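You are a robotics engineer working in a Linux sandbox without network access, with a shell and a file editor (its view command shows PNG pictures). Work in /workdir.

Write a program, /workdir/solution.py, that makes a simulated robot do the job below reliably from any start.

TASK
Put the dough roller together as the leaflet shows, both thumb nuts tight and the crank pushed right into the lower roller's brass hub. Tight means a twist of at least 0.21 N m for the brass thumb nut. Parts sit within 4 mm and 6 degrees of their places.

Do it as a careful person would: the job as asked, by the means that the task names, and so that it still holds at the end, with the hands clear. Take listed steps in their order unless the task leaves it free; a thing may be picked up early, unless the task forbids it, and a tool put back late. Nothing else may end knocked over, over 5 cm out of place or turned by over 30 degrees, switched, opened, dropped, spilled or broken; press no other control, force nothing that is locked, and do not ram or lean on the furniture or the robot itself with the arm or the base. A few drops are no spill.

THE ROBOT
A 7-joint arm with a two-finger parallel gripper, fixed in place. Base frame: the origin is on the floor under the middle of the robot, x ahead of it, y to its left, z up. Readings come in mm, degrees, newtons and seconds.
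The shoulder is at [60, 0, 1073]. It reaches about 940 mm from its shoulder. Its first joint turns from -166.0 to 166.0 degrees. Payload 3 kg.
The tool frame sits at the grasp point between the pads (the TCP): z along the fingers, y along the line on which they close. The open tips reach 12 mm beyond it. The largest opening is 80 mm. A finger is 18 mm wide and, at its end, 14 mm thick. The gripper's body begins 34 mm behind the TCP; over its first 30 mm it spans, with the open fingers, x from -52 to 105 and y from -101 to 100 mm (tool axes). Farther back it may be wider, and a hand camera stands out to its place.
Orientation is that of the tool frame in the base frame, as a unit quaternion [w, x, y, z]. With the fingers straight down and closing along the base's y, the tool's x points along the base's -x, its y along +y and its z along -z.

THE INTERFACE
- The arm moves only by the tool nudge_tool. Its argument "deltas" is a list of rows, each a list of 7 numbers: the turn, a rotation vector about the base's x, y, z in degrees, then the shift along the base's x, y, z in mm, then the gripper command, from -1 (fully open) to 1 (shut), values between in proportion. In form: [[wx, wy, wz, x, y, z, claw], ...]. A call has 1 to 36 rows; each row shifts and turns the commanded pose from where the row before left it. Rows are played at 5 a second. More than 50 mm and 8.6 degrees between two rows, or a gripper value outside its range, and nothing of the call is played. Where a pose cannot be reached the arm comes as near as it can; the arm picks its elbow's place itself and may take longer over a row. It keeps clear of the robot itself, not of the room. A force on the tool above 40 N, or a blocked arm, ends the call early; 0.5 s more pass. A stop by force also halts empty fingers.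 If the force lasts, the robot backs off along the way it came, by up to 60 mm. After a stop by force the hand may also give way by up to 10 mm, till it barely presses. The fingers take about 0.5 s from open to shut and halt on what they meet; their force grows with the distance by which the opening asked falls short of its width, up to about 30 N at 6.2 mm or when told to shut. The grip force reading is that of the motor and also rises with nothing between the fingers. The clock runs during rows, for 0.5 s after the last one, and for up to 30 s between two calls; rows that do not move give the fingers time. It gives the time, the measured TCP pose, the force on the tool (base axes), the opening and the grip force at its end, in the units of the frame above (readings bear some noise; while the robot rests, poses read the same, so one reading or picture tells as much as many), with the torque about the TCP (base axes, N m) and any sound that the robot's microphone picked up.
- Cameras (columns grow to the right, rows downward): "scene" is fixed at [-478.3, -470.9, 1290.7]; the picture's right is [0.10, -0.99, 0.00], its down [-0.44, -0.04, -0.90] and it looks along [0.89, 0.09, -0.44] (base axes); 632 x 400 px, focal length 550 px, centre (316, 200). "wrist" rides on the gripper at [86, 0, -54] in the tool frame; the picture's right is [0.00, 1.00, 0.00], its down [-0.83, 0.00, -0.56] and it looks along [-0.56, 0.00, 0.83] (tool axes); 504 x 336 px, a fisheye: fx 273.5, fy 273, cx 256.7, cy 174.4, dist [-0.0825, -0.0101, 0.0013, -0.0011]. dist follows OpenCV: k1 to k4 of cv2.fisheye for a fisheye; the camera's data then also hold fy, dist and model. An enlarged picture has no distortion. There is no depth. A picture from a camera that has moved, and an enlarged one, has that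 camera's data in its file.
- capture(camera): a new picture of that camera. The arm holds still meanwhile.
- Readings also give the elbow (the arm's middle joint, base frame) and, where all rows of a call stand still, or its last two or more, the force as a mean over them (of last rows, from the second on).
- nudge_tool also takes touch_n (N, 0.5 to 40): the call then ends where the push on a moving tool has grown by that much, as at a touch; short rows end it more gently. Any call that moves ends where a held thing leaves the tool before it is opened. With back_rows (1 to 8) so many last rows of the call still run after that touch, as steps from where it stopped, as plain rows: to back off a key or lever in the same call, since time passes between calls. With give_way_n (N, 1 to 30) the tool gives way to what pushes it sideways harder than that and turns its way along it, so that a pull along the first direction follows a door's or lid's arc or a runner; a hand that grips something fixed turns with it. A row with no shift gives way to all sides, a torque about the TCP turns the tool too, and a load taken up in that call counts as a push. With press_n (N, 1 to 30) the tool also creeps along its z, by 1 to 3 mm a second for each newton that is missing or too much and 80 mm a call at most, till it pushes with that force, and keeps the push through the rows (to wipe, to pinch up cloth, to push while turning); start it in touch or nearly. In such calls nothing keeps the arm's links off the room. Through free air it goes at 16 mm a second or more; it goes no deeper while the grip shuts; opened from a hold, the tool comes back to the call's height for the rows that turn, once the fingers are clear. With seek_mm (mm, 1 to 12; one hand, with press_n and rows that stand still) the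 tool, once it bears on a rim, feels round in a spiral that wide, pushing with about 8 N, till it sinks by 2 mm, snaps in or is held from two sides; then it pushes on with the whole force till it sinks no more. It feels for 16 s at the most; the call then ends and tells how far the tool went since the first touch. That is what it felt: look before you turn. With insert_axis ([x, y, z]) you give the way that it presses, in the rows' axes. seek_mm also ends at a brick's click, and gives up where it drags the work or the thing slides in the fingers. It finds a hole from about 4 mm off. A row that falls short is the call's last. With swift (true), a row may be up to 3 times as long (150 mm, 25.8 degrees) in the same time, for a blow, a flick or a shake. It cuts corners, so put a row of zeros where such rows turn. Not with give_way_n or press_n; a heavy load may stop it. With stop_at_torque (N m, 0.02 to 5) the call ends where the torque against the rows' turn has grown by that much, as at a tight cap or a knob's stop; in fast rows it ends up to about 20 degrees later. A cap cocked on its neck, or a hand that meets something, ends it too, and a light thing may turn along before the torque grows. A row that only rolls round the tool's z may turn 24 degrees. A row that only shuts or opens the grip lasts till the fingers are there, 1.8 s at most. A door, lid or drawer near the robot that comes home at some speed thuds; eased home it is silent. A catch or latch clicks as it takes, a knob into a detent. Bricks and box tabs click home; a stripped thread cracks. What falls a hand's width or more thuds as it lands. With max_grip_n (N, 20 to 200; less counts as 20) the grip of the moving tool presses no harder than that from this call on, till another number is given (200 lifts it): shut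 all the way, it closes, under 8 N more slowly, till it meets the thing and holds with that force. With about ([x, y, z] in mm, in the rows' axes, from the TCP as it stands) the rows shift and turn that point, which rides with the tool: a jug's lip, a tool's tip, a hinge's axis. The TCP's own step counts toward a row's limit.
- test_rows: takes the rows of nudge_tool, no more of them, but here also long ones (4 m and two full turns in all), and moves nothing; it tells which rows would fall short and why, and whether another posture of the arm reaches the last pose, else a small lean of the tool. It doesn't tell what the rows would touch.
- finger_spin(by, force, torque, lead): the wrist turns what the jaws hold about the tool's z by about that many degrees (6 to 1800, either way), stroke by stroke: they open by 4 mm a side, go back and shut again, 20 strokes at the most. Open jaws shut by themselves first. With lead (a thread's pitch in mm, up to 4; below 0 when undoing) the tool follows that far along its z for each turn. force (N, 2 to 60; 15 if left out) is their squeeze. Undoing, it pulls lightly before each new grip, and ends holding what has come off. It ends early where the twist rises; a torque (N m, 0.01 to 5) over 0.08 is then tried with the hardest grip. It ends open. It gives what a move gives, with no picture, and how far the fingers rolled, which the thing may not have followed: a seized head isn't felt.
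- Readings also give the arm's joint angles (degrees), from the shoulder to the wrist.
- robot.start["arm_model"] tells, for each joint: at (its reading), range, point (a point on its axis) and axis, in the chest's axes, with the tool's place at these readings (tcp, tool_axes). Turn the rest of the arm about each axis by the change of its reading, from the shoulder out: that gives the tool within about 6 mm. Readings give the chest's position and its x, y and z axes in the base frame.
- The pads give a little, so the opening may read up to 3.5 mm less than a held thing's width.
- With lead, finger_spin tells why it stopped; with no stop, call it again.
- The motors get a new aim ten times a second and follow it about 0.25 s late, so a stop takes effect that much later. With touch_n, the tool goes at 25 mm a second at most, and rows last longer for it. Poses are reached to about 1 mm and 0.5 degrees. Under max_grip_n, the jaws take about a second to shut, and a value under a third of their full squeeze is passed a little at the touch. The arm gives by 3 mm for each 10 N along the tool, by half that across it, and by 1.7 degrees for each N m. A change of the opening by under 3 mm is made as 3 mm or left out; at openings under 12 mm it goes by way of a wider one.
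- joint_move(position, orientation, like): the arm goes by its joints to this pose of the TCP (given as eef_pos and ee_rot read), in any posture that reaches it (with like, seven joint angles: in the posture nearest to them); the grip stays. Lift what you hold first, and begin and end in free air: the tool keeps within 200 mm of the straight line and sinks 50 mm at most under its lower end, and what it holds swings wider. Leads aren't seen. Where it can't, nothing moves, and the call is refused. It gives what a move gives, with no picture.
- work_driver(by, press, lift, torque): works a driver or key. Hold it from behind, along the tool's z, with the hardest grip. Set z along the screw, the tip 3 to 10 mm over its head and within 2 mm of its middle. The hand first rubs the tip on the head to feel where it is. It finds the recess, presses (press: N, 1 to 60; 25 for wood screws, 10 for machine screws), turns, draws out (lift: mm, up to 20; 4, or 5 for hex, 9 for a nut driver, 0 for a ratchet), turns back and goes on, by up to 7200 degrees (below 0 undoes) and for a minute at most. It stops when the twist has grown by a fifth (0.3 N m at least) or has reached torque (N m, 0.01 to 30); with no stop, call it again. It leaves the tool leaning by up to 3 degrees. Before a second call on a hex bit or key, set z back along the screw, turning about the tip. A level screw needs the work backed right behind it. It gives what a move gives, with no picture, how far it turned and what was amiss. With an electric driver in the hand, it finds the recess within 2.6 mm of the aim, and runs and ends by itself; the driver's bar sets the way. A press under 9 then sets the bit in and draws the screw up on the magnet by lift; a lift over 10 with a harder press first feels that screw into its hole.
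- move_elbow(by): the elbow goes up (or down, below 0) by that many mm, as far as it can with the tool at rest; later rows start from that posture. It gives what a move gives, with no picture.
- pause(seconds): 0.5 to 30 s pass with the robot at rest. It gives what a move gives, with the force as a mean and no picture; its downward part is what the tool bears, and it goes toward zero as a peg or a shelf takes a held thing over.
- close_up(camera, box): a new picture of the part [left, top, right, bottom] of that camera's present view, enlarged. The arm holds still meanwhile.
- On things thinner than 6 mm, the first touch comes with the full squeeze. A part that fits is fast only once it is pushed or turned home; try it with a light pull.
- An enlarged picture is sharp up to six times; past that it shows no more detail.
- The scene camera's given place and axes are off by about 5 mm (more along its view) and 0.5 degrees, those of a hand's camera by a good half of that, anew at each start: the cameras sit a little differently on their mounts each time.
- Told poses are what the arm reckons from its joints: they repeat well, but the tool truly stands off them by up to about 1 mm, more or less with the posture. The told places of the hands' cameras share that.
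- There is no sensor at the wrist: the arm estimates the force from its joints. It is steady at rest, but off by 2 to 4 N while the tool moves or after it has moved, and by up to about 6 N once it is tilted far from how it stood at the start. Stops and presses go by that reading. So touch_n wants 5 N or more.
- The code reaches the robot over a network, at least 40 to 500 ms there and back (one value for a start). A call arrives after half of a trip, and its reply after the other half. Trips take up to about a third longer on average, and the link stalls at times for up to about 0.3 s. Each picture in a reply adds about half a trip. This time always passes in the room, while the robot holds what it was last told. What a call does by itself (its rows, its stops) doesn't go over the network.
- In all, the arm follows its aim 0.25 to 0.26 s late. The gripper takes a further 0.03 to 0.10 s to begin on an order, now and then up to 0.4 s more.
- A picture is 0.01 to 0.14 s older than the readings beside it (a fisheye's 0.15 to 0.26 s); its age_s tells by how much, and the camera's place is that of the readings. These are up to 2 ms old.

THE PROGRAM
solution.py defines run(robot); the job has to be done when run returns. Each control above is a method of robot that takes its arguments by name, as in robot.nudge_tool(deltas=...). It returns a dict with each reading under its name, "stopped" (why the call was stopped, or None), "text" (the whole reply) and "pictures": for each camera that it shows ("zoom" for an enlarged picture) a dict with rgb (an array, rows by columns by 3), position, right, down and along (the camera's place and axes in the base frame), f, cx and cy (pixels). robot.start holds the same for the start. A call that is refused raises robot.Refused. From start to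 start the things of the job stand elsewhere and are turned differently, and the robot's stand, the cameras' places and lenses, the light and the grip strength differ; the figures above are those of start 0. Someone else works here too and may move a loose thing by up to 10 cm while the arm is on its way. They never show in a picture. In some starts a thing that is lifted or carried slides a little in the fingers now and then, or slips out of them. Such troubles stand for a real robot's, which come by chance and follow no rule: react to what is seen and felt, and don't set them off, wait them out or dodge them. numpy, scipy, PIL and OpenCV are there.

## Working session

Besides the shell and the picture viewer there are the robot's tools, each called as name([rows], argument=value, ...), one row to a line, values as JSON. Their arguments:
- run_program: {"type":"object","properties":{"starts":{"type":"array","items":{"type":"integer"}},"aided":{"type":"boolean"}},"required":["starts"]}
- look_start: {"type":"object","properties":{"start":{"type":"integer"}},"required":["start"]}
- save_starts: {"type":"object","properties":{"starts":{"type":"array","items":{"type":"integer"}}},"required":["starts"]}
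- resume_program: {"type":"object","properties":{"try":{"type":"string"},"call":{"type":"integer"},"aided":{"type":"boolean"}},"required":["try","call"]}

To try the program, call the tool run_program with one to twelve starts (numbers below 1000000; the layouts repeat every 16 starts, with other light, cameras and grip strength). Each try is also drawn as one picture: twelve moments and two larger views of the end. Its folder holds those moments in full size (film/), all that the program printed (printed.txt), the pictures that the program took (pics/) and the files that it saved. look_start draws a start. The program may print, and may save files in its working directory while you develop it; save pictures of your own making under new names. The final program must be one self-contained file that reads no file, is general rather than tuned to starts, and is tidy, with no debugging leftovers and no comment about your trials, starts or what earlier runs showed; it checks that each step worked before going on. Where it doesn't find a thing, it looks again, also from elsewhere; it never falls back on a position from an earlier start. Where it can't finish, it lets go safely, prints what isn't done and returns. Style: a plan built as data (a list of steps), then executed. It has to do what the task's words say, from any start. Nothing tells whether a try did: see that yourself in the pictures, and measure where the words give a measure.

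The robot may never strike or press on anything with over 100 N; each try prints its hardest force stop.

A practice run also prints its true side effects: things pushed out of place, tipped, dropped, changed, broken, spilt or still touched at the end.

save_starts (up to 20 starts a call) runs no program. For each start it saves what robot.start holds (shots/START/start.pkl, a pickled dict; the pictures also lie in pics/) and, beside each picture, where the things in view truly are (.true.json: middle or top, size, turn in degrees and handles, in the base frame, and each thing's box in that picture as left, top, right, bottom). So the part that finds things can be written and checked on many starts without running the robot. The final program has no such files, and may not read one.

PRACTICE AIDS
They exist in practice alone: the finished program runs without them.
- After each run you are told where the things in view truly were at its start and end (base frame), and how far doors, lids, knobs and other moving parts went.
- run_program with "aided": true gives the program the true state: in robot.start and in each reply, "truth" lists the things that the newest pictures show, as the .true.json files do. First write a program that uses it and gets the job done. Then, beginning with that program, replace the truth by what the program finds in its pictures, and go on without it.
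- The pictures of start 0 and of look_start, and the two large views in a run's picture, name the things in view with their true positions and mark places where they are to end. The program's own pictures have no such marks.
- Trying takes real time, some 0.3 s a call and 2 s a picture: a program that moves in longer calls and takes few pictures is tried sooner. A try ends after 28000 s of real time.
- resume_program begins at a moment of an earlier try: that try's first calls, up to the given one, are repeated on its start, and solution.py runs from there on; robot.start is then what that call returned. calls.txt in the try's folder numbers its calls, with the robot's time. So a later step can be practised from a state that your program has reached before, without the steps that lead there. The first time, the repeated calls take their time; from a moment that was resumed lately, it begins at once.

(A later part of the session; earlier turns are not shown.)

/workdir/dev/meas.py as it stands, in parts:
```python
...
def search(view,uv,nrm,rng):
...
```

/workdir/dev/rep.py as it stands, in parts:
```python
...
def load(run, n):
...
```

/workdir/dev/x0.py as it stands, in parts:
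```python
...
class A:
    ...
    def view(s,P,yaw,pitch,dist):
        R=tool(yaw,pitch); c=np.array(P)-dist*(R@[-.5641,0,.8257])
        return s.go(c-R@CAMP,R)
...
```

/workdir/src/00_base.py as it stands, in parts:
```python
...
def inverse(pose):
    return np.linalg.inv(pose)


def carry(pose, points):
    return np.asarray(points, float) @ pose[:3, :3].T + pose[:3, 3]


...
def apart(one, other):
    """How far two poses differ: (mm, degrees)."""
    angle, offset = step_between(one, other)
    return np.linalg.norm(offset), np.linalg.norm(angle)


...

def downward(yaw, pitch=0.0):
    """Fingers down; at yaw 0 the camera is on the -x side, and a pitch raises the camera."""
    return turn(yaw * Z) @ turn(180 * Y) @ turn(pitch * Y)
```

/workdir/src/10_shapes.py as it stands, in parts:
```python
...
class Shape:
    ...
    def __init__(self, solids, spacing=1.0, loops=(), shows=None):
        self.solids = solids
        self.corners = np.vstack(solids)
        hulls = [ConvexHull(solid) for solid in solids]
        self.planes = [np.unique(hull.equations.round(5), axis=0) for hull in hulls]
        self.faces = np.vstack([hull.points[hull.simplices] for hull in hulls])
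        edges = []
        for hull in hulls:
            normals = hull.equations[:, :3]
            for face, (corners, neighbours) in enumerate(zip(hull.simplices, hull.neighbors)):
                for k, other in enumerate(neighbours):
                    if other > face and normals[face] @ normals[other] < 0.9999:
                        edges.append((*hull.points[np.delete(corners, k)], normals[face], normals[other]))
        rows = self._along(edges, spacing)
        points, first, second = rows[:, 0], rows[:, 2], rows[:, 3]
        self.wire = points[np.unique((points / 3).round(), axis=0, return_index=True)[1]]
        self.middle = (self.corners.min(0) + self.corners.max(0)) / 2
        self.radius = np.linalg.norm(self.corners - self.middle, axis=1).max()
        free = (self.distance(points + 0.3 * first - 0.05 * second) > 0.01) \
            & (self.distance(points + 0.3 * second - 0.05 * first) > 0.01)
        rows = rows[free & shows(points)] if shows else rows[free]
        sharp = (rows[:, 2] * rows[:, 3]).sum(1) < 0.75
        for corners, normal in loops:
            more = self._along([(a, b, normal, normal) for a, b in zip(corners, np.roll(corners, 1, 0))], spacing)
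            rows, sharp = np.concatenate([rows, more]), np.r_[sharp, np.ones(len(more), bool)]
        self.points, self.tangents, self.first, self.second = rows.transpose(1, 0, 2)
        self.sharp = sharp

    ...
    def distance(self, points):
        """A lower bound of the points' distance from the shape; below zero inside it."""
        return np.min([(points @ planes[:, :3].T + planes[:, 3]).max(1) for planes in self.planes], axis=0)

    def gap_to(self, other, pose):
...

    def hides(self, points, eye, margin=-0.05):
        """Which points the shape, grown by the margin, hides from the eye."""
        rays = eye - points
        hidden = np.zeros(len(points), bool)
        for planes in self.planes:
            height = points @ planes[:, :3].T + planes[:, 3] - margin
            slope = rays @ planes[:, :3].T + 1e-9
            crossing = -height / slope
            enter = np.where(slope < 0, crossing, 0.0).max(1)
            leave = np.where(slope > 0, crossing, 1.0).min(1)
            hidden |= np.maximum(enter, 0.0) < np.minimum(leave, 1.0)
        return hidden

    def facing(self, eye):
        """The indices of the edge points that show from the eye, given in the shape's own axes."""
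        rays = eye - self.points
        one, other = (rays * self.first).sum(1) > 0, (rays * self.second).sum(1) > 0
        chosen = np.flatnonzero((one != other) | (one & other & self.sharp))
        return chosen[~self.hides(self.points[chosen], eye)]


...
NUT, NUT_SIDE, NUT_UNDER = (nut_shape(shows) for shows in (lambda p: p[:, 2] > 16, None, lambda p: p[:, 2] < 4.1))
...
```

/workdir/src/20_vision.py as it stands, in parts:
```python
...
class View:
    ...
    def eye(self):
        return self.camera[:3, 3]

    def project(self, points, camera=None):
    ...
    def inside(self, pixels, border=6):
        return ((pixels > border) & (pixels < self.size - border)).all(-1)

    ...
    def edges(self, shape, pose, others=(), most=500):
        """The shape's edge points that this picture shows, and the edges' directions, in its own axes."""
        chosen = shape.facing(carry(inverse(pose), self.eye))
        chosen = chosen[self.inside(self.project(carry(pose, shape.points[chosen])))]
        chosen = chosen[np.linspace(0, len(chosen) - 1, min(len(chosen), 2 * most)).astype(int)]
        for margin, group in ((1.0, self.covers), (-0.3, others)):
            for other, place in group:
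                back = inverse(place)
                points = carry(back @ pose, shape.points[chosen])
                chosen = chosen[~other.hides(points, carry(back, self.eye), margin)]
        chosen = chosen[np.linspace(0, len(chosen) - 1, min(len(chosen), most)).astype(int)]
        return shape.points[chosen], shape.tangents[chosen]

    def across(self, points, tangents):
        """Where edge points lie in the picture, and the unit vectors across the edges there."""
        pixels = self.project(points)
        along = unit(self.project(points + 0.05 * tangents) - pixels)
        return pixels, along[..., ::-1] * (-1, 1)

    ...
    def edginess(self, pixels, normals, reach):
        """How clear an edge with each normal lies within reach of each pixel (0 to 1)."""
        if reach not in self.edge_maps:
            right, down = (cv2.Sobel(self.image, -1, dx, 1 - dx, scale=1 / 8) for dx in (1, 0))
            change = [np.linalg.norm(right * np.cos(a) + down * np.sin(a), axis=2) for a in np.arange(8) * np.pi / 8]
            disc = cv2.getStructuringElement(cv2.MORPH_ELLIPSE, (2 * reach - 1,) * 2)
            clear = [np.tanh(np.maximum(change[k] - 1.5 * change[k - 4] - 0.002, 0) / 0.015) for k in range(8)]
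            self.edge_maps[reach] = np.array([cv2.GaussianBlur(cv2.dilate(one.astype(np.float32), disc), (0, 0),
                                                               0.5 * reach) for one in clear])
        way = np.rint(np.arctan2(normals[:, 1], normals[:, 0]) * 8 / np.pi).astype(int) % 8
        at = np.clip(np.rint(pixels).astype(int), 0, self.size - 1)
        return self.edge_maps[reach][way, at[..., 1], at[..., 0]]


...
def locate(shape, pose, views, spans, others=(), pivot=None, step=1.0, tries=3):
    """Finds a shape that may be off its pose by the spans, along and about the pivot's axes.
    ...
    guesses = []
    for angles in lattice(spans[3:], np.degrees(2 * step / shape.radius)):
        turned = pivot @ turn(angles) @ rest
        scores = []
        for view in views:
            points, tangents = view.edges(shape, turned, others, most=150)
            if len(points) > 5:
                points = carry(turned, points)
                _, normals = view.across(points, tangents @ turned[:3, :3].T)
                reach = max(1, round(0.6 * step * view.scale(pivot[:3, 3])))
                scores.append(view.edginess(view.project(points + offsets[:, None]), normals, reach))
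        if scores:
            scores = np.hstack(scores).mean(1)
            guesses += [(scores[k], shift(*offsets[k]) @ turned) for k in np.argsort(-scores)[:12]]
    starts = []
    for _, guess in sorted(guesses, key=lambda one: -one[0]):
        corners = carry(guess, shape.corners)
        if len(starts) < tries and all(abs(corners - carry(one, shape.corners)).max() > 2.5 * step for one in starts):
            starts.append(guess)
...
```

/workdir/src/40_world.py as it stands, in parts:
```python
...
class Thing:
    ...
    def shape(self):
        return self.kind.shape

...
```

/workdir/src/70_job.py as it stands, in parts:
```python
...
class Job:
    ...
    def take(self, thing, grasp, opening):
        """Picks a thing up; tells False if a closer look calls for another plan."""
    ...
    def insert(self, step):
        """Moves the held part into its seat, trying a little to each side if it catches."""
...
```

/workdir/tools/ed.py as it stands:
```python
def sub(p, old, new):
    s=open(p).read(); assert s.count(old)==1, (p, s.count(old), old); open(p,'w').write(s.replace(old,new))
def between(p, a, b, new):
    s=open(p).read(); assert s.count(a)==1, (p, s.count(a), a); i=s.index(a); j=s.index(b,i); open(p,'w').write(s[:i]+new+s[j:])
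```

```bash
cd /workdir && cat build.sh dev/trace.py dev/short.py dev/resume.py dev/rep.py dev/off.py tools/ed.py tools/last.sh; ls runs | tail -40; ls dev
```

```text
#!/bin/bash
# usage: build.sh [experiment files]
cd /workdir; cat src/*.py "$@" > solution.py; python -c "import ast;ast.parse(open('/workdir/solution.py').read())"; wc -l solution.py


# ======== development tracing ========
import sys, time, pickle, json, traceback
np.set_printoptions(precision=1, suppress=True, linewidth=220)
_log = open('log.txt', 'w', buffering=1); _t0 = time.time(); _n = [0]; _job = [None]
def log(*a): print('%4.0f' % (time.time() - _t0), *a, file=_log)
def six(pose): return np.r_[pose[:3, 3], turn_vector(pose)]
_names = {id(s): k.name for k in KINDS.values() for s in (k.shape, *k.lying)}
def draw(view, items, name, others=()):
    im = np.ascontiguousarray(view.rgb[..., ::-1])
    for k, (shape, pose) in enumerate(items):
        pts, _ = view.edges(shape, pose, others, 500)
        for u in view.project(carry(pose, pts)):
            cv2.circle(im, tuple((u * 8).round().astype(int)), 5, ((255, 0, 0), (255, 0, 255))[k % 2], -1, cv2.LINE_AA, 3)
    _n[0] += 1
    cv2.imwrite('o%03d_%s.jpg' % (_n[0], name.replace(' ', '_')), im); return _n[0]
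_locate, _fit, _depth = locate, fit, [0]
def locate(shape, pose, views, spans, others=(), pivot=None, step=1.0, tries=3):
    _depth[0] += 1; f = _locate(shape, pose, views, spans, others, pivot, step, tries); _depth[0] -= 1
    who = sys._getframe(1).f_code.co_name; who = sys._getframe(2).f_code.co_name if who == 'match' else who; name = _names.get(id(shape), 'socket'); pv = shift(*carry(pose, shape.middle)) if pivot is None else pivot
    n = draw(views[0], [(shape, f.pose)], who + '_' + name, others) if who != 'refine' else 0
    log('   ', who, name, 'o%d' % n, 'sup %.2f n %d' % (f.support, f.count), 'd', six(inverse(pv) @ f.pose @ inverse(pose) @ pv), *(('at', carry(f.pose, shape.middle), round(heading(f.pose[:3, 0])), 'up', f.pose[2, :3].round()) if who in ('refine', 'sight') else ()))
    if who != 'refine': pickle.dump((name, pose, spans, [(_names[id(s)], p) for s, p in others], pivot, f.pose, views[0].mend, [v.told for v in views], _job[0].arm.gap), open('o%03d.pkl' % n, 'wb'))
    return f
def fit(shape, pose, views, slack, reaches=(3, 2, 1.2, 0.7, 0.5), others=(), pivot=None, mend_slack=None):
    f = _fit(shape, pose, views, slack, reaches, others, pivot, mend_slack)
    if not _depth[0]:
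        pv = pose if pivot is None else pivot
        log('    fit', _names.get(id(shape), 'socket'), 'sup %.2f n %d' % (f.support, f.count), 'd', six(inverse(pv) @ f.pose @ inverse(pose) @ pv), *(('at', six(f.pose), 'mend', six(views[0].mend)) if mend_slack else ()))
    return f
class Spy:
    def __init__(s, robot): s._r = robot; s.start = robot.start; s.Refused = robot.Refused; s.calls = 0
    def __getattr__(s, name):
        def call(**kw):
            r = getattr(s._r, name)(**kw); s.calls += 1
            heard = [l for l in r['text'].split('\n') if 'heard' in l]
            if name == 'finger_spin': log('    spin #%d' % s.calls, kw, 'rolled', r['fingers rolled'], r['stopped'], r['wrist_torque'], *heard)
            elif name == 'joint_move': log('    joint_move #%d' % s.calls, np.round(kw['like']), '->', r['joint angles'], r['stopped'])
            elif r.get('stopped') or heard: log('    stop #%d' % s.calls, (r.get('stopped') or '')[-70:], *heard, r.get('eef_pos'), 'F', r.get('ft_force'), 'gap', r.get('finger_gap'))
            return r
        return call
def _wrap(name, before=None, after=None):
    old = getattr(Job, name)
    def new(self, *a, **k):
        if before: before(self, *a)
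        try: r = old(self, *a, **k)
        except Trouble as e:
            if not getattr(e, 'seen', 0): log('  TROUBLE #%d' % self.robot.calls, name, e); e.seen = 1
            raise
        if after: after(self, r, *a)
        return r
    setattr(Job, name, new)
def _dump(job, step):
    log('STEP #%d' % job.robot.calls, step.text, 't', job.arm.reply['time_s'], 'J', np.round(job.arm.reply['joint angles']).astype(int))
    pickle.dump(dict(mend=job.arm.mend, table=job.world.table, ground=job.world.ground, claw=job.arm.claw, step=step.text, things=[(t.kind.name, t.pose, t.doubt, t.seat) for t in job.world.things]), open('state%d.pkl' % job.robot.calls, 'wb'))
_wrap('carry_out', _dump)
_wrap('take', lambda j, t, g, o: log('  take', t.kind.name, t.middle, 'cost', g.cost, 'open', o, 'lean', round(lean(t.pose @ g.pose))), lambda j, r, *a: log('  took', r, 'gap', j.arm.gap))
_wrap('insert', None, lambda j, r, step: log('  inserted', six(inverse(j.world.frame.pose @ r) @ j.arm.pose @ inverse(j.grasp.pose)), 'F', j.arm.reply['ft_force']))
_wrap('choose_side', None, lambda j, r, s: log('  side yaw', heading(j.world.frame.pose[:3, 0])))
for _name in ('put_in', 'put_down', 'look_again', 'find_frame', 'measure_frame', 'tighten', 'put_crank', 'turn_socket'):
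    if hasattr(Job, _name): _wrap(_name, (lambda n: lambda j, *a: n in ('put_down', 'look_again') and log('  ' + n))(_name))
_wrap('find_socket', None, lambda j, r: log('  socket', six(r)))
_wrap('measure_nut', None, lambda j, r, n: log('  nut height %.1f' % r[1], n.seat[:2, 3]))
_init = Job.__init__
def _new_init(self, robot):
    _init(self, robot); _job[0] = self
Job.__init__ = _new_init
_run = run
def run(robot):
    try: _run(Spy(robot))
    except Exception: log(traceback.format_exc()); raise
    log('END')
PLAN[:] = [s for s in PLAN if s.action not in ('tighten', 'run_down')]
def _no(self, step): pass
Job.put_crank = _no
def resumed(robot, run, call):
    """A Job with the state that a dev run saved at the start of a step."""
    st = pickle.load(open(f'/workdir/runs/{run}/state{call}.pkl', 'rb'))
    shot = pickle.load(open(f'/workdir/shots/{int(run.split("start")[1]) % 16}/start.pkl', 'rb'))
    now = robot.start
    if 'wrist' not in now.get('pictures', {}): now['pictures'] = dict(shot['pictures'], wrist=robot.capture(camera='wrist')['pictures']['wrist'])
    spy = Spy(robot); job = Job(spy); m = now['arm_model']
    job.arm.home_pose = shift(*(np.array(m['tcp']) + now['chest position'])); job.arm.home_pose[:3, :3] = np.array(m['tool_axes']).T
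    log('model at', m['at'], 'now', now['joint angles'], 'fk miss', apart(job.arm.links(np.array(now['joint angles']))[2], job.arm.pose))
    job.arm.mend[:] = st['mend']; job.arm.claw = 1 - 2 * job.arm.gap / OPEN
    job.world.table, job.world.ground = st['table'], st['ground']
    job.world.things = [Thing(KINDS[n], p, d, s) for n, p, d, s in st['things']]
    return job
"""replay helpers: load(run, n) -> dict with view, pose, spans, others, pivot"""
import glob, json, pickle, os, sys, numpy as np
from PIL import Image
exec(''.join(open(f).read() for f in sorted(glob.glob('/workdir/src/*.py'))))
np.set_printoptions(precision=1, suppress=True, linewidth=220)
def pics(run):
    out = []
    for f in sorted(glob.glob('/workdir/runs/%s/pics/*.json' % run), key=lambda s: int(os.path.basename(s).split('_')[0])):
        if 'true' in f: continue
        d = json.load(open(f)); d['file'] = f[:-5] + '.png'; out.append(d)
    return out
def mkview(d, mend, gap=80):
    d = dict(d); d['rgb'] = np.array(Image.open(d['file']).convert('RGB'))
    v = View(d, mend); v.covers = [(fingers_shape(round(gap)), v.tool)]; v.file = d['file']; return v
_c = {}
def load(run, n):
    name, pose, spans, others, pivot, found, mend, tolds, gap = pickle.load(open('/workdir/runs/%s/o%03d.pkl' % (run, n), 'rb'))
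    if run not in _c: _c[run] = pics(run)
    views = []
    for t in tolds:
        ds = [d for d in _c[run] if np.linalg.norm(np.array(d['position']) - t[:3, 3]) < 0.01 and np.linalg.norm(np.array(d['along']) - t[:3, 2]) < 0.002]
        views.append(mkview(ds[0], mend, gap))
    shape = KINDS[name].shape if name in KINDS else SOCKET
    return dict(name=name, shape=shape, pose=pose, spans=spans, others=[(KINDS[k].shape, p) for k, p in others], pivot=pivot, found=found, views=views)
def overlay(view, items, others=()):
    im = np.ascontiguousarray(view.rgb[..., ::-1])
    for k, (shape, pose) in enumerate(items):
        pts, _ = view.edges(shape, pose, others, 500)
        for u in view.project(carry(pose, pts)):
            cv2.circle(im, tuple((u * 8).round().astype(int)), 5, ((255, 0, 0), (255, 0, 255))[k % 2], -1, cv2.LINE_AA, 3)
    return im
def six(pose): return np.r_[pose[:3, 3], turn_vector(pose)]
class Fake:
    def __init__(s,n): s.start=pickle.load(open(f'/workdir/shots/{n}/start.pkl','rb'))
def state(run, call):
    st=pickle.load(open(f'/workdir/runs/{run}/state{call}.pkl','rb'))
    return World(Arm(Fake(int(run.split('start')[1]) % 16)),st['table'],[Thing(KINDS[n],p,d,se) for n,p,d,se in st['things']],st['ground'])
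import sys; sys.path.insert(0,'/workdir')
import json, glob, pickle, time
from solution import *
np.set_printoptions(precision=1, suppress=True, linewidth=200)
NAMES={'dough roller frame':'frame','steel flour pan':'flour pan','cream bearing block':'bearing block','black pressure pad':'pressure pad','green bridge plate':'bridge plate','crank with a red handle':'crank','brass thumb nut':'thumb nut','wooden roller cradle':'cradle'}
OFF={'drive roller':shift(-12.5,0,27.7),'plain roller':shift(0,0,27.7),'crank':shift(-42,-27,8),'leaflet':shift(0,-96.5,0)}
def true_things(T):
    out=[]
    for t in T:
        n=NAMES.get(t['name'],t['name'])
        if n in KINDS: out.append(Thing(KINDS[n], shift(*t['centre'][:2],740)@turn(t['yaw']*Z)@OFF.get(n,SAME), {'frame':.3,'leaflet':3}.get(n,3)))
    return out
def truth(s):
    T=json.load(open(glob.glob(f'/workdir/runs/00[89]_start{s}')[0]+'/truth.json'))
    for f in glob.glob(f'/workdir/shots/{s}/pics/*.true.json'):
        d=json.load(open(f)); d=d if isinstance(d,list) else d.get('things',[])
        for t in d:
            if not any(u['name']==t['name'] and np.linalg.norm(np.subtract(u['centre'],t['centre']))<5 for u in T): T.append(t)
    return T
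class Fake:
    def __init__(s,n): s.start=pickle.load(open(f'/workdir/shots/{n}/start.pkl','rb'))
def world(s):
    return World(Arm(Fake(s)),740,true_things(truth(s)))
_w=world
def world(s):
    w=_w(s)
    if not w.all('leaflet'):
        x,y,yaw={6:(624.8,620.4,-43.2),10:(563.9,724.7,-45.8),14:(482.1,670.2,-46)}[s]
        w.things.append(Thing(KINDS['leaflet'],shift(x,y,740)@turn(yaw*Z),3))
    w.ground=carry(w.all('leaflet')[0].pose,box((-520,520),(-420,150),(0,)))[:,:2]; return w
def sub(p, old, new):
    s=open(p).read(); assert s.count(old)==1, (p, s.count(old), old); open(p,'w').write(s.replace(old,new))
def between(p, a, b, new):
    s=open(p).read(); assert s.count(a)==1, (p, s.count(a), a); i=s.index(a); j=s.index(b,i); open(p,'w').write(s[:i]+new+s[j:])
#!/bin/bash
# usage: last.sh cols scale n_overlays n_zooms
cd /workdir; d=$(ls -d runs/*/ | tail -1); cat $d/log.txt | cut -c1-260; rm -f /tmp/a.png
python tools/mont.py /tmp/a.png $1 $2 $(ls $d/o*.jpg 2>/dev/null | tail -$3) $(ls $d/pics/*zoom.png | tail -$4)
011_start1
012_start1
013_start1
014_start1
015_start1
016_start1
017_start1
018_start1
019_start1
020_start18
020_start22
020_start23
020_start26
020_start29
020_start30
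021_start17
021_start19
021_start34
022_start11
023_start48
023_start49
023_start50
023_start51
023_start54
023_start59
023_start61
023_start63
024_start64
024_start65
024_start66
024_start67
024_start68
024_start75
024_start77
024_start79
025_start79
026_start79
027_start75
028_start67
029_start68
col.pkl
data.py
dbg.py
e1.py
e2.py
e3.py
e4.py
e5.py
e_common.py
g1.py
leaf.py
m1.py
m2.py
meas.py
off.py
rep.py
resume.py
s1.py
short.py
t11.py
t_77.py
t_col.py
t_crank.py
t_d2.py
t_diag.py
t_find.py
t_find2.py
t_frame.py
t_map.py
t_pan.py
t_pan2.py
t_plan.py
t_rol.py
t_rol2.py
t_rol3.py
t_route.py
t_s2.py
t_show.py
t_sock.py
t_topple.py
trace.py
x0.py
```

View /workdir/start0/pics/000_scene.png

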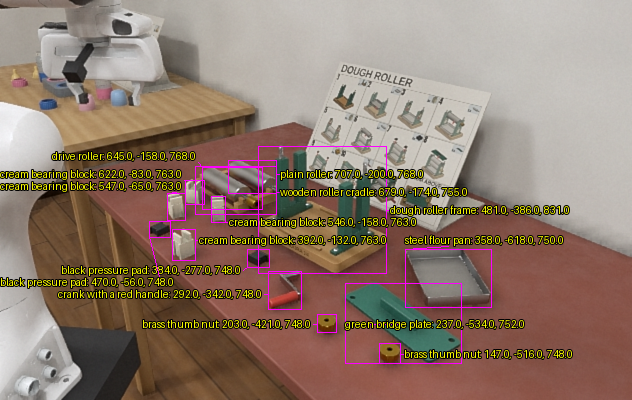

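```bash
cd /workdir && for d in runs/02[0-4]_*; do n=$(grep -c "slipped" $d/log.txt); if [ $n -gt 0 ]; then echo "== $d $(tail -1 $d/printed.txt | cut -c1-80)"; grep -B3 "slipped" $d/log.txt | grep -E "take |stop|slipped" | cut -c1-200; fi; done 2>/dev/null | head -90
```

```text
== runs/021_start19 Not done: plain roller; first pressure pad; second pressure pad; bridge plate; f
 212   take drive roller [189.9 631.8 768.3] cost 0.5 open 60.4
 224     stop #106 e held thing left the tool; the commanded pose is now the measured one [182.6, 640.7, 822.0] F [1.2, -1.7, -2.7] gap 0.0
 224   TROUBLE #106 take the drive roller slipped out of the fingers
 405     stop #196 e held thing left the tool; the commanded pose is now the measured one heard: thud [79.3, 530.8, 861.0] F [0.6, -1.0, -1.3] gap 0.0
 405   TROUBLE #196 put_down the bearing block slipped out of the fingers
 460     stop #220 e held thing left the tool; the commanded pose is now the measured one heard: thud [260.2, 475.6, 989.2] F [0.2, -0.4, -2.1] gap 0.0
 460   TROUBLE #220 insert the bearing block slipped out of the fingers
== runs/023_start50 Not done: second lower bearing block; drive roller; turn its socket within the h
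 296   take bearing block [387.2 732.4 763.7] cost 0.5 open 40.8
 312   TROUBLE #146 take the bearing block slipped out of the fingers
 858     stop #473 e held thing left the tool; the commanded pose is now the measured one heard: thud [577.0, 399.3, 989.0] F [-1.7, 0.7, 0.4] gap 0.0
 858   TROUBLE #473 insert the bearing block slipped out of the fingers
== runs/024_start77 Not done: second pressure pad; bridge plate; first thumb nut; second thumb nut; 
 742     stop #248 e held thing left the tool; the commanded pose is now the measured one heard: thud [426.4, 501.9, 968.4] F [1.3, -2.0, 1.4] gap 0.0
 742   TROUBLE #248 insert the pressure pad slipped out of the fingers
== runs/024_start79 Not done: tighten both thumb nuts; measure the frame again; crank into the brass
 842   take thumb nut [ 383.9 -186.9  748.8] cost 0.0 open 44.8 lean 0
 857     stop #312 e held thing left the tool; the commanded pose is now the measured one [385.0, -187.4, 817.4] F [-0.4, -0.1, -1.5] gap 0.0
 857   TROUBLE #312 take the thumb nut slipped out of the fingers
 921   take thumb nut [ 381.8 -191.3  748.8] cost 0.0 open 44.8 lean 0
 942     stop #352 e held thing left the tool; the commanded pose is now the measured one [382.7, -191.7, 794.2] F [-0.4, -1.4, -0.5] gap 0.0
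 942   TROUBLE #352 take the thumb nut slipped out of the fingers
```

```bash
cd /workdir && python - <<'E'
import glob,re,collections,numpy as np
d=collections.defaultdict(list)
for f in glob.glob('runs/024_*/log.txt'):
    prev=None
    for l in open(f):
        m=re.search(r'(refine|sight|check_seat|check_grasp) (.*?) o\d+ sup ([\d.]+) n (\d+) d \[(.*?)\]',l)
        if m: d[m[1],m[2]].append(float(m[3]))
for k in sorted(d): print(k,len(d[k]),np.percentile(d[k],[0,10,25,50,75,100]).round(2))
E
sed -n 1,45p runs/024_start68/log.txt | cut -c1-190
```

```text
('check_grasp', 'bearing block') 55 [0.75 0.8  0.82 0.85 0.88 0.93]
('check_grasp', 'bridge plate') 7 [0.88 0.88 0.89 0.91 0.91 0.91]
('check_grasp', 'crank') 4 [0.83 0.85 0.88 0.9  0.91 0.93]
('check_grasp', 'drive roller') 8 [0.81 0.87 0.89 0.92 0.95 0.95]
('check_grasp', 'flour pan') 10 [0.74 0.82 0.83 0.86 0.88 0.89]
('check_grasp', 'plain roller') 8 [0.77 0.83 0.85 0.86 0.9  0.97]
('check_grasp', 'pressure pad') 17 [0.9  0.93 0.94 0.96 0.97 0.98]
('check_grasp', 'thumb nut') 14 [0.93 0.96 0.98 0.98 0.99 1.  ]
('check_seat', 'bearing block') 32 [0.78 0.85 0.89 0.91 0.93 0.96]
('check_seat', 'bridge plate') 7 [0.83 0.87 0.89 0.91 0.91 0.92]
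('check_seat', 'crank') 13 [0.57 0.6  0.62 0.63 0.65 0.77]
('check_seat', 'drive roller') 8 [0.88 0.88 0.89 0.9  0.92 0.94]
('check_seat', 'flour pan') 9 [0.83 0.83 0.83 0.88 0.94 0.96]
('check_seat', 'plain roller') 8 [0.88 0.89 0.9  0.9  0.92 0.95]
('check_seat', 'pressure pad') 15 [0.95 0.96 0.97 0.98 0.98 0.99]
('check_seat', 'thumb nut') 14 [0.96 0.97 0.97 0.98 0.99 0.99]
('refine', 'bearing block') 210 [0.37 0.43 0.46 0.58 0.71 0.83]
('refine', 'bridge plate') 26 [0.78 0.82 0.83 0.87 0.91 0.93]
('refine', 'cradle') 38 [0.38 0.47 0.54 0.62 0.65 0.76]
('refine', 'crank') 37 [0.65 0.68 0.72 0.76 0.77 0.83]
('refine', 'drive roller') 9 [0.59 0.61 0.64 0.64 0.68 0.72]
('refine', 'flour pan') 8 [0.65 0.66 0.68 0.72 0.77 0.79]
('refine', 'frame') 38 [0.53 0.61 0.66 0.76 0.8  0.85]
('refine', 'leaflet') 16 [0.56 0.63 0.72 0.81 0.84 0.88]
('refine', 'plain roller') 17 [0.48 0.48 0.51 0.56 0.6  0.65]
('refine', 'pressure pad') 176 [0.36 0.44 0.49 0.58 0.75 0.84]
('refine', 'thumb nut') 127 [0.49 0.55 0.58 0.85 0.9  0.96]
('sight', 'bearing block') 61 [0.09 0.33 0.58 0.93 0.96 0.99]
('sight', 'bridge plate') 7 [0.88 0.89 0.9  0.9  0.9  0.91]
('sight', 'crank') 4 [0.79 0.8  0.8  0.82 0.85 0.89]
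('sight', 'drive roller') 12 [0.65 0.71 0.73 0.77 0.8  0.87]
('sight', 'flour pan') 10 [0.78 0.81 0.85 0.88 0.93 0.96]
('sight', 'plain roller') 8 [0.66 0.66 0.68 0.72 0.76 0.9 ]
('sight', 'pressure pad') 17 [0.96 0.97 0.98 0.98 0.99 1.  ]
('sight', 'thumb nut') 18 [0.98 0.99 0.99 1.   1.   1.  ]
   0 STEP #0 find the frame and the leaflet t 0.0 J [ 17 -35  -1 152   0  63  17]
  38     refine frame o0 sup 0.56 n 2000 d [ 3.5 -7.7  1.2 -0.  -0.  -6.5] at [398.6 522.1 831.7] 123 up [-0.  0.  1.]
  42     refine leaflet o0 sup 0.58 n 684 d [-0.  -0.5 -0.1  0.   0.   1.6] at [563.6 735.8 873.4] -44 up [-0.  0.  1.]
  42 STEP #20 measure the frame t 32.8 J [   9   13   15  115   -8   22 -175]
  72     measure_frame frame o1 sup 0.35 n 3000 d [ 1.4  7.4 -4.1 -0.  -0.  -0. ]
  73     fit frame sup 0.90 n 3000 d [ 1.3  4.6  3.8  0.  -0.   0.3] at [395.4 528.  740.7   0.    0.1 123.4] mend [ 2.3  0.6 -1.4 -0.2  0.4 -0.1]
  74     fit frame sup 0.90 n 3000 d [ 0.   0.   0.1  0.  -0.   0. ] at [395.4 528.  740.8   0.    0.1 123.4] mend [ 2.3  0.6 -1.5 -0.2  0.4 -0.1]
  76     refine leaflet o0 sup 0.84 n 687 d [ 4.3 -3.1  0.1 -0.   0.1  0.5] at [567.9 732.8 873.4] -44 up [-0. -0.  1.]
  76 STEP #34 find the parts t 67.7 J [  31    5   27  125  -23   29 -141]
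  80     refine bridge plate o0 sup 0.87 n 2000 d [ 2.8 -3.  -0.5  0.  -0.  -1. ] at [547.6 285.8 752. ] -27 up [-0.  0.  1.]
  90     refine cradle o0 sup 0.58 n 1978 d [-3.2 -0.8 -0.   0.   0.   2. ] at [242.5 761.1 756.3] -52 up [-0. -0.  1.]
  98     refine drive roller o0 sup 0.64 n 1826 d [ 6.  -3.8 -0.   0.   0.   1.9] at [221.5 728.7 768.5] -52 up [-0. -0.  1.]
 106     refine flour pan o0 sup 0.78 n 1458 d [-2.6 -1.3  0.   0.  -0.  -3.1] at [753.6 413.4 750.8] -3 up [0. 0. 1.]
 113     refine plain roller o0 sup 0.62 n 1592 d [-2.6 -9.5 -0.2  0.   0.  -5.7] at [272.2 784.2 768.3] 128 up [ 0. -0.  1.]
 118     refine crank o0 sup 0.76 n 2000 d [ 1.   0.2  0.  -0.  -0.   3.3] at [403.1 255.3 748.8] 137 up [-0. -0.  1.]
 122     refine bearing block o0 sup 0.80 n 2000 d [  1.5  -2.8   0.1   0.   -0.  -89.3] at [242.6 397.  764.1] -89 up [-0.  0.  1.]
 130     refine bearing block o0 sup 0.79 n 2000 d [ 1.5 -2.8  0.1  0.  -0.  90.6] at [242.6 397.  764.1] 91 up [ 0. -0.  1.]
 137     refine bearing block o0 sup 0.44 n 2000 d [ -5.2   0.4   0.1   0.   -0.  178.8] at [235.9 400.2 753.3] 93 up [-1. -0.  0.]
 144     refine bearing block o0 sup 0.54 n 1998 d [ 9.  -2.4  0.1  0.  -0.  91.5] at [250.1 397.4 756.8] 92 up [0. 1. 0.]
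 151     refine bearing block o0 sup 0.68 n 1990 d [ 1.4 -2.8  0.  -0.   0.  89.9] at [242.5 397.  764. ] -90 up [ 0.  0. -1.]
 157     refine bearing block o0 sup 0.80 n 2000 d [  0.2   1.7   0.2  -0.    0.  -14. ] at [137.3 481.5 764.2] 31 up [-0. -0.  1.]
 166     refine bearing block o0 sup 0.81 n 2000 d [   0.2    1.7    0.2   -0.    -0.  -149. ] at [137.3 481.5 764.2] -149 up [0. 0. 1.]
 174     refine bearing block o0 sup 0.54 n 2000 d [ -7.    7.4   0.1  -0.    0.  -51.5] at [130.1 487.2 753.3] -136 up [-1. -0.  0.]
 183     refine bearing block o0 sup 0.53 n 2000 d [  -3.8    7.9    0.2   -0.    -0.  -147.9] at [133.3 487.7 756.9] -148 up [ 0.  1. -0.]
 191     refine bearing block o0 sup 0.65 n 2000 d [ 0.2  1.7  0.1 -0.   0.  31. ] at [137.3 481.5 764.1] -149 up [ 0.  0. -1.]
 196     refine bearing block o0 sup 0.67 n 1385 d [ 3.9  5.  -0.   0.   0.  74.3] at [ 81.  636.8 764. ] 74 up [-0.  0.  1.]
 203     refine bearing block o0 sup 0.68 n 1384 d [   4.3    4.9   -0.    -0.    -0.  -106. ] at [ 81.4 636.7 764. ] -106 up [ 0. -0.  1.]
 210     refine bearing block o0 sup 0.45 n 1491 d [ 7.7 11.9  0.  -0.  -0.  72.7] at [ 84.8 643.7 753.3] -9 up [-1. -0.  0.]
 217     refine bearing block o0 sup 0.44 n 1354 d [11.1  8.4 -0.   0.  -0.  -8. ] at [ 88.2 640.2 756.7] -8 up [ 0.  1. -0.]
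 224     refine bearing block o0 sup 0.58 n 1399 d [  3.1   5.9  -0.1  -0.    0.  -15. ] at [ 80.2 637.7 763.9] 165 up [ 0. -0. -1.]
 229     refine bearing block o0 sup 0.75 n 2000 d [  2.7   2.3  -0.2   0.    0.  -63.1] at [ 11.8 618.1 763.8] -18 up [-0.  0.  1.]
 237     refine bearing block o0 sup 0.75 n 2000 d [  2.7   2.3  -0.2   0.   -0.  161.2] at [ 11.8 618.1 763.8] 161 up [ 0. -0.  1.]
 245     refine bearing block o0 sup 0.46 n 1889 d [  -1.4   -2.6   -0.    -0.    -0.  -104.9] at [  7.7 613.2 753.3] -118 up [-1. -0.  0.]
 253     refine bearing block o0 sup 0.46 n 1928 d [  0.8  -2.1  -0.   -0.   -0.  -20.2] at [  9.9 613.7 756.7] -20 up [0. 1. 0.]
 261     refine bearing block o0 sup 0.53 n 2000 d [  3.    2.5  -0.1  -0.    0.  -16.6] at [ 12.1 618.3 763.9] 163 up [ 0. -0. -1.]
 265     refine pressure pad o0 sup 0.79 n 1513 d [  0.5  -1.1  -0.3   0.    0.  -97.6] at [209.6 506.7 748.4] -98 up [-0. -0.  1.]
 272     refine pressure pad o0 sup 0.79 n 1512 d [ 0.4 -1.1 -0.3  0.  -0.  81.5] at [209.5 506.7 748.3] 82 up [ 0. -0.  1.]
 279     refine pressure pad o0 sup 0.52 n 1419 d [  0.3  -1.    0.1  -0.   -0.  -96.9] at [209.4 506.8 753.4] -131 up [-1. -0.  0.]
 287     refine pressure pad o0 sup 0.38 n 1544 d [ 2.5 -2.7 -0.   0.   0.  -0.3] at [211.6 505.1 756.6] 0 up [-0.  1. -0.]
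 290     refine pressure pad o0 sup 0.75 n 1294 d [  1.7  -0.7  -0.1   0.   -0.  -18. ] at [  6.8 707.1 748.5] 27 up [0. 0. 1.]
 295     refine pressure pad o0 sup 0.75 n 1294 d [ 1.7 -0.7 -0.1  0.  -0.  27.6] at [  6.8 707.1 748.5] 28 up [0. 0. 1.]
 299     refine pressure pad o0 sup 0.54 n 1167 d [  5.7  -6.4   0.2   0.    0.  117.2] at [ 10.8 701.4 753.4] -159 up [-1.  0.  0.]
 303     refine pressure pad o0 sup 0.53 n 1240 d [   5.2   -7.    -0.1    0.     0.  -152.2] at [ 10.3 700.8 756.6] -152 up [-0.  1.  0.]
 305     refine thumb nut o0 sup 0.93 n 520 d [ -3.2  -0.6  -0.1  -0.    0.  -13.8] at [505.9 163.2 749.1] 31 up [-0.  0.  1.]
 306     refine thumb nut o0 sup 0.93 n 520 d [ -2.2  -2.3  -0.1  -0.    0.  -82.9] at [650.9 133.5 749.1] -38 up [-0. -0.  1.]
```

```bash
cd /workdir && rm -rf src_bak2 && cp -r src src_bak2 && PYTHONPATH=tools python - <<'E'
from ed import *
V,S,W,P,J,H='src/20_vision.py','src/35_survey.py','src/40_world.py','src/60_plan.py','src/70_job.py','src/10_shapes.py'
# faster edge sampling
sub(H,'''    def facing(self, eye):
        """The indices of the edge points that show from the eye, given in the shape's own axes."""
        rays = eye - self.points
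        one, other = (rays * self.first).sum(1) > 0, (rays * self.second).sum(1) > 0
        chosen = np.flatnonzero((one != other) | (one & other & self.sharp))
        return chosen[~self.hides(self.points[chosen], eye)]
''','''    def facing(self, eye):
        """The indices of the edge points that face the eye, given in the shape's own axes."""
        rays = eye - self.points
        one, other = (np.einsum("ij,ij->i", rays, normals) > 0 for normals in (self.first, self.second))
        return np.flatnonzero((one != other) | (one & other & self.sharp))
''')
between(V,'        chosen = shape.facing(','        return shape.points[chosen], shape.tangents','''        chosen = shape.facing(carry(inverse(pose), self.eye))
        chosen = thinned(chosen[self.inside(self.project(carry(pose, shape.points[chosen])))], 2 * most)
        for margin, group in ((-0.05, [(shape, pose)]), (1.0, self.covers), (-0.3, others)):
            for other, place in group:
                back = inverse(place)
                points = carry(back @ pose, shape.points[chosen])
                chosen = chosen[~other.hides(points, carry(back, self.eye), margin)]
        chosen = thinned(chosen, most)
''')
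sub('src/00_base.py','''def downward(''','''def thinned(items, most):
    return items[np.linspace(0, len(items) - 1, min(len(items), most)).astype(int)]


def downward(''')
between(H,'    def hides(self','    def facing(','''    def hides(self, points, eye, margin=-0.05):
        """Which points the shape, grown by the margin, hides from the eye."""
        height = points @ self.normals + self.levels - margin
        slope = eye @ self.normals + self.levels - margin - height + 1e-9
        crossing = -height / slope
        enter = np.maximum.reduceat(np.where(slope < 0, crossing, 0.0), self.firsts, axis=1)
        leave = np.minimum.reduceat(np.where(slope > 0, crossing, 1.0), self.firsts, axis=1)
        return (np.maximum(enter, 0.0) < np.minimum(leave, 1.0)).any(1)

''')
sub(H,'''        self.planes = [np.unique(hull.equations.round(5), axis=0) for hull in hulls]
''','''        planes = [np.unique(hull.equations.round(5), axis=0) for hull in hulls]
        self.normals, self.levels = np.vstack(planes)[:, :3].T, np.vstack(planes)[:, 3]
        self.firsts = np.cumsum([0] + [len(some) for some in planes[:-1]])   # where each solid's planes begin
''')
sub(H,'''        return np.min([(points @ planes[:, :3].T + planes[:, 3]).max(1) for planes in self.planes], axis=0)
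''','''        return np.maximum.reduceat(points @ self.normals + self.levels, self.firsts, axis=1).min(1)
''')
sub(V,'''        at = np.clip(np.rint(pixels).astype(int), 0, self.size - 1)
        return self.edge_maps[reach][way, at[..., 1], at[..., 0]]
''','''        columns, rows = (np.clip(pixels[:, k] + 0.5, 0, self.size[k] - 1).astype(np.int32) for k in (0, 1))
        return self.edge_maps[reach].take((way * self.size[1] + rows) * self.size[0] + columns)
''')
sub(V,'''        """How clear an edge with each normal lies within reach of each pixel (0 to 1)."""''',
'''        """How clear an edge with each normal lies within reach of each pixel (0 to 1), for many sets of pixels."""''')
sub(V,'''                _, normals = view.across(points, tangents @ turned[:3, :3].T)
''','''                pixels, normals = view.across(points, tangents @ turned[:3, :3].T)
                slopes = (view.project(points + np.eye(3)[:, None]) - pixels).transpose(0, 2, 1).reshape(3, -1)
                shifted = (offsets @ slopes).reshape(len(offsets), 2, -1) + pixels.T
''')
sub(V,'''view.edginess(view.project(points + offsets[:, None]), normals, reach)''','''view.edginess(shifted, normals, reach)''')
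E
cat > dev/t_speed.py <<'E'
import sys,time; sys.path.insert(0,'/workdir/dev')
from rep import *
import cProfile,pstats
run='024_start68'
fs=sorted(glob.glob(f'/workdir/runs/{run}/o*.pkl'))
pr=cProfile.Profile(); tot=0
for f in fs[::3]:
    n=int(f[-7:-4]); d=load(run,n); t=time.time(); pr.enable()
    r=locate(d['shape'] if d['name']!='thumb nut' else NUT,d['pose'],d['views'],d['spans'],d['others'],d['pivot'],step=2.5 if d['name']=='frame' else 1); pr.disable()
    print(n,d['name'],d['spans'],'%.2f'%r.support,np.round(apart(r.pose,d['found']),1),'%.1fs'%(time.time()-t)); tot+=time.time()-t
print(tot); pstats.Stats(pr).sort_stats('tottime').print_stats(8)
E
OMP_NUM_THREADS=1 python dev/t_speed.py | cut -c1-150
```

```text
1 frame (14, 14, 14, 0, 0, 3) 0.37 [2.1 0.1] 1.3s
4 flour pan (2, 2, 8, 3, 3, 3) 0.89 [1.3 2. ] 0.8s
7 bearing block (2, 2, 8, 3, 3, 3) 0.94 [0. 0.] 0.3s
10 bearing block (2, 2, 8, 3, 3, 3) 0.93 [0. 0.] 0.2s
13 drive roller (4, 2, 8, 0, 4, 2) 0.91 [0. 0.] 0.3s
16 bearing block (2, 2, 8, 3, 3, 3) 0.96 [0. 0.] 0.3s
19 bearing block (10, 1.5, 8, 1, 16, 1) 0.88 [0. 0.] 0.3s
22 plain roller (10, 1.5, 8, 1, 16, 1) 0.94 [0. 0.] 0.3s
25 pressure pad (10, 1.5, 8, 1, 16, 1) 0.96 [0. 0.] 0.2s
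28 frame (14, 14, 2, 0, 0, 3) 0.87 [0. 0.] 1.3s
31 pressure pad (2, 2, 8, 3, 3, 3) 0.99 [0. 0.] 0.2s
34 bridge plate (2, 2, 8, 3, 3, 3) 0.89 [0. 0.] 0.8s
37 thumb nut (2, 2, 8, 3, 3, 0) 0.97 [0. 0.] 0.2s
40 thumb nut (2, 2, 8, 3, 3, 0) 0.99 [0. 0.] 0.2s
43 thumb nut (5, 5, 6, 0.5, 0.5, 0) 0.99 [0. 0.] 0.2s
46 thumb nut (5, 5, 6, 0.5, 0.5, 0) 1.00 [0. 0.] 0.2s
49 frame (14, 14, 2, 0, 0, 3) 0.85 [0. 0.] 1.3s
52 crank (8, 1, 1, 180, 1, 1) 0.71 [4.1 0.6] 1.1s
9.575892210006714
         985693 function calls in 9.563 seconds

   Ordered by: internal time
   List reduced from 162 to 8 due to restriction <8>

   ncalls  tottime  percall  cumtime  percall filename:lineno(function)
    10656    1.954    0.000    3.407    0.000 <string>:178(hides)
    19363    1.574    0.000    1.574    0.000 {method 'reduce' of 'numpy.ufunc' objects}
    21312    1.325    0.000    1.325    0.000 {method 'reduceat' of 'numpy.ufunc' objects}
      535    0.842    0.002    3.152    0.006 <string>:394(edginess)
      504    0.393    0.001    0.764    0.002 <string>:378(nearest_edges)
    40532    0.302    0.000    0.313    0.000 <string>:42(carry)
     1039    0.247    0.000    4.501    0.004 <string>:360(edges)
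```

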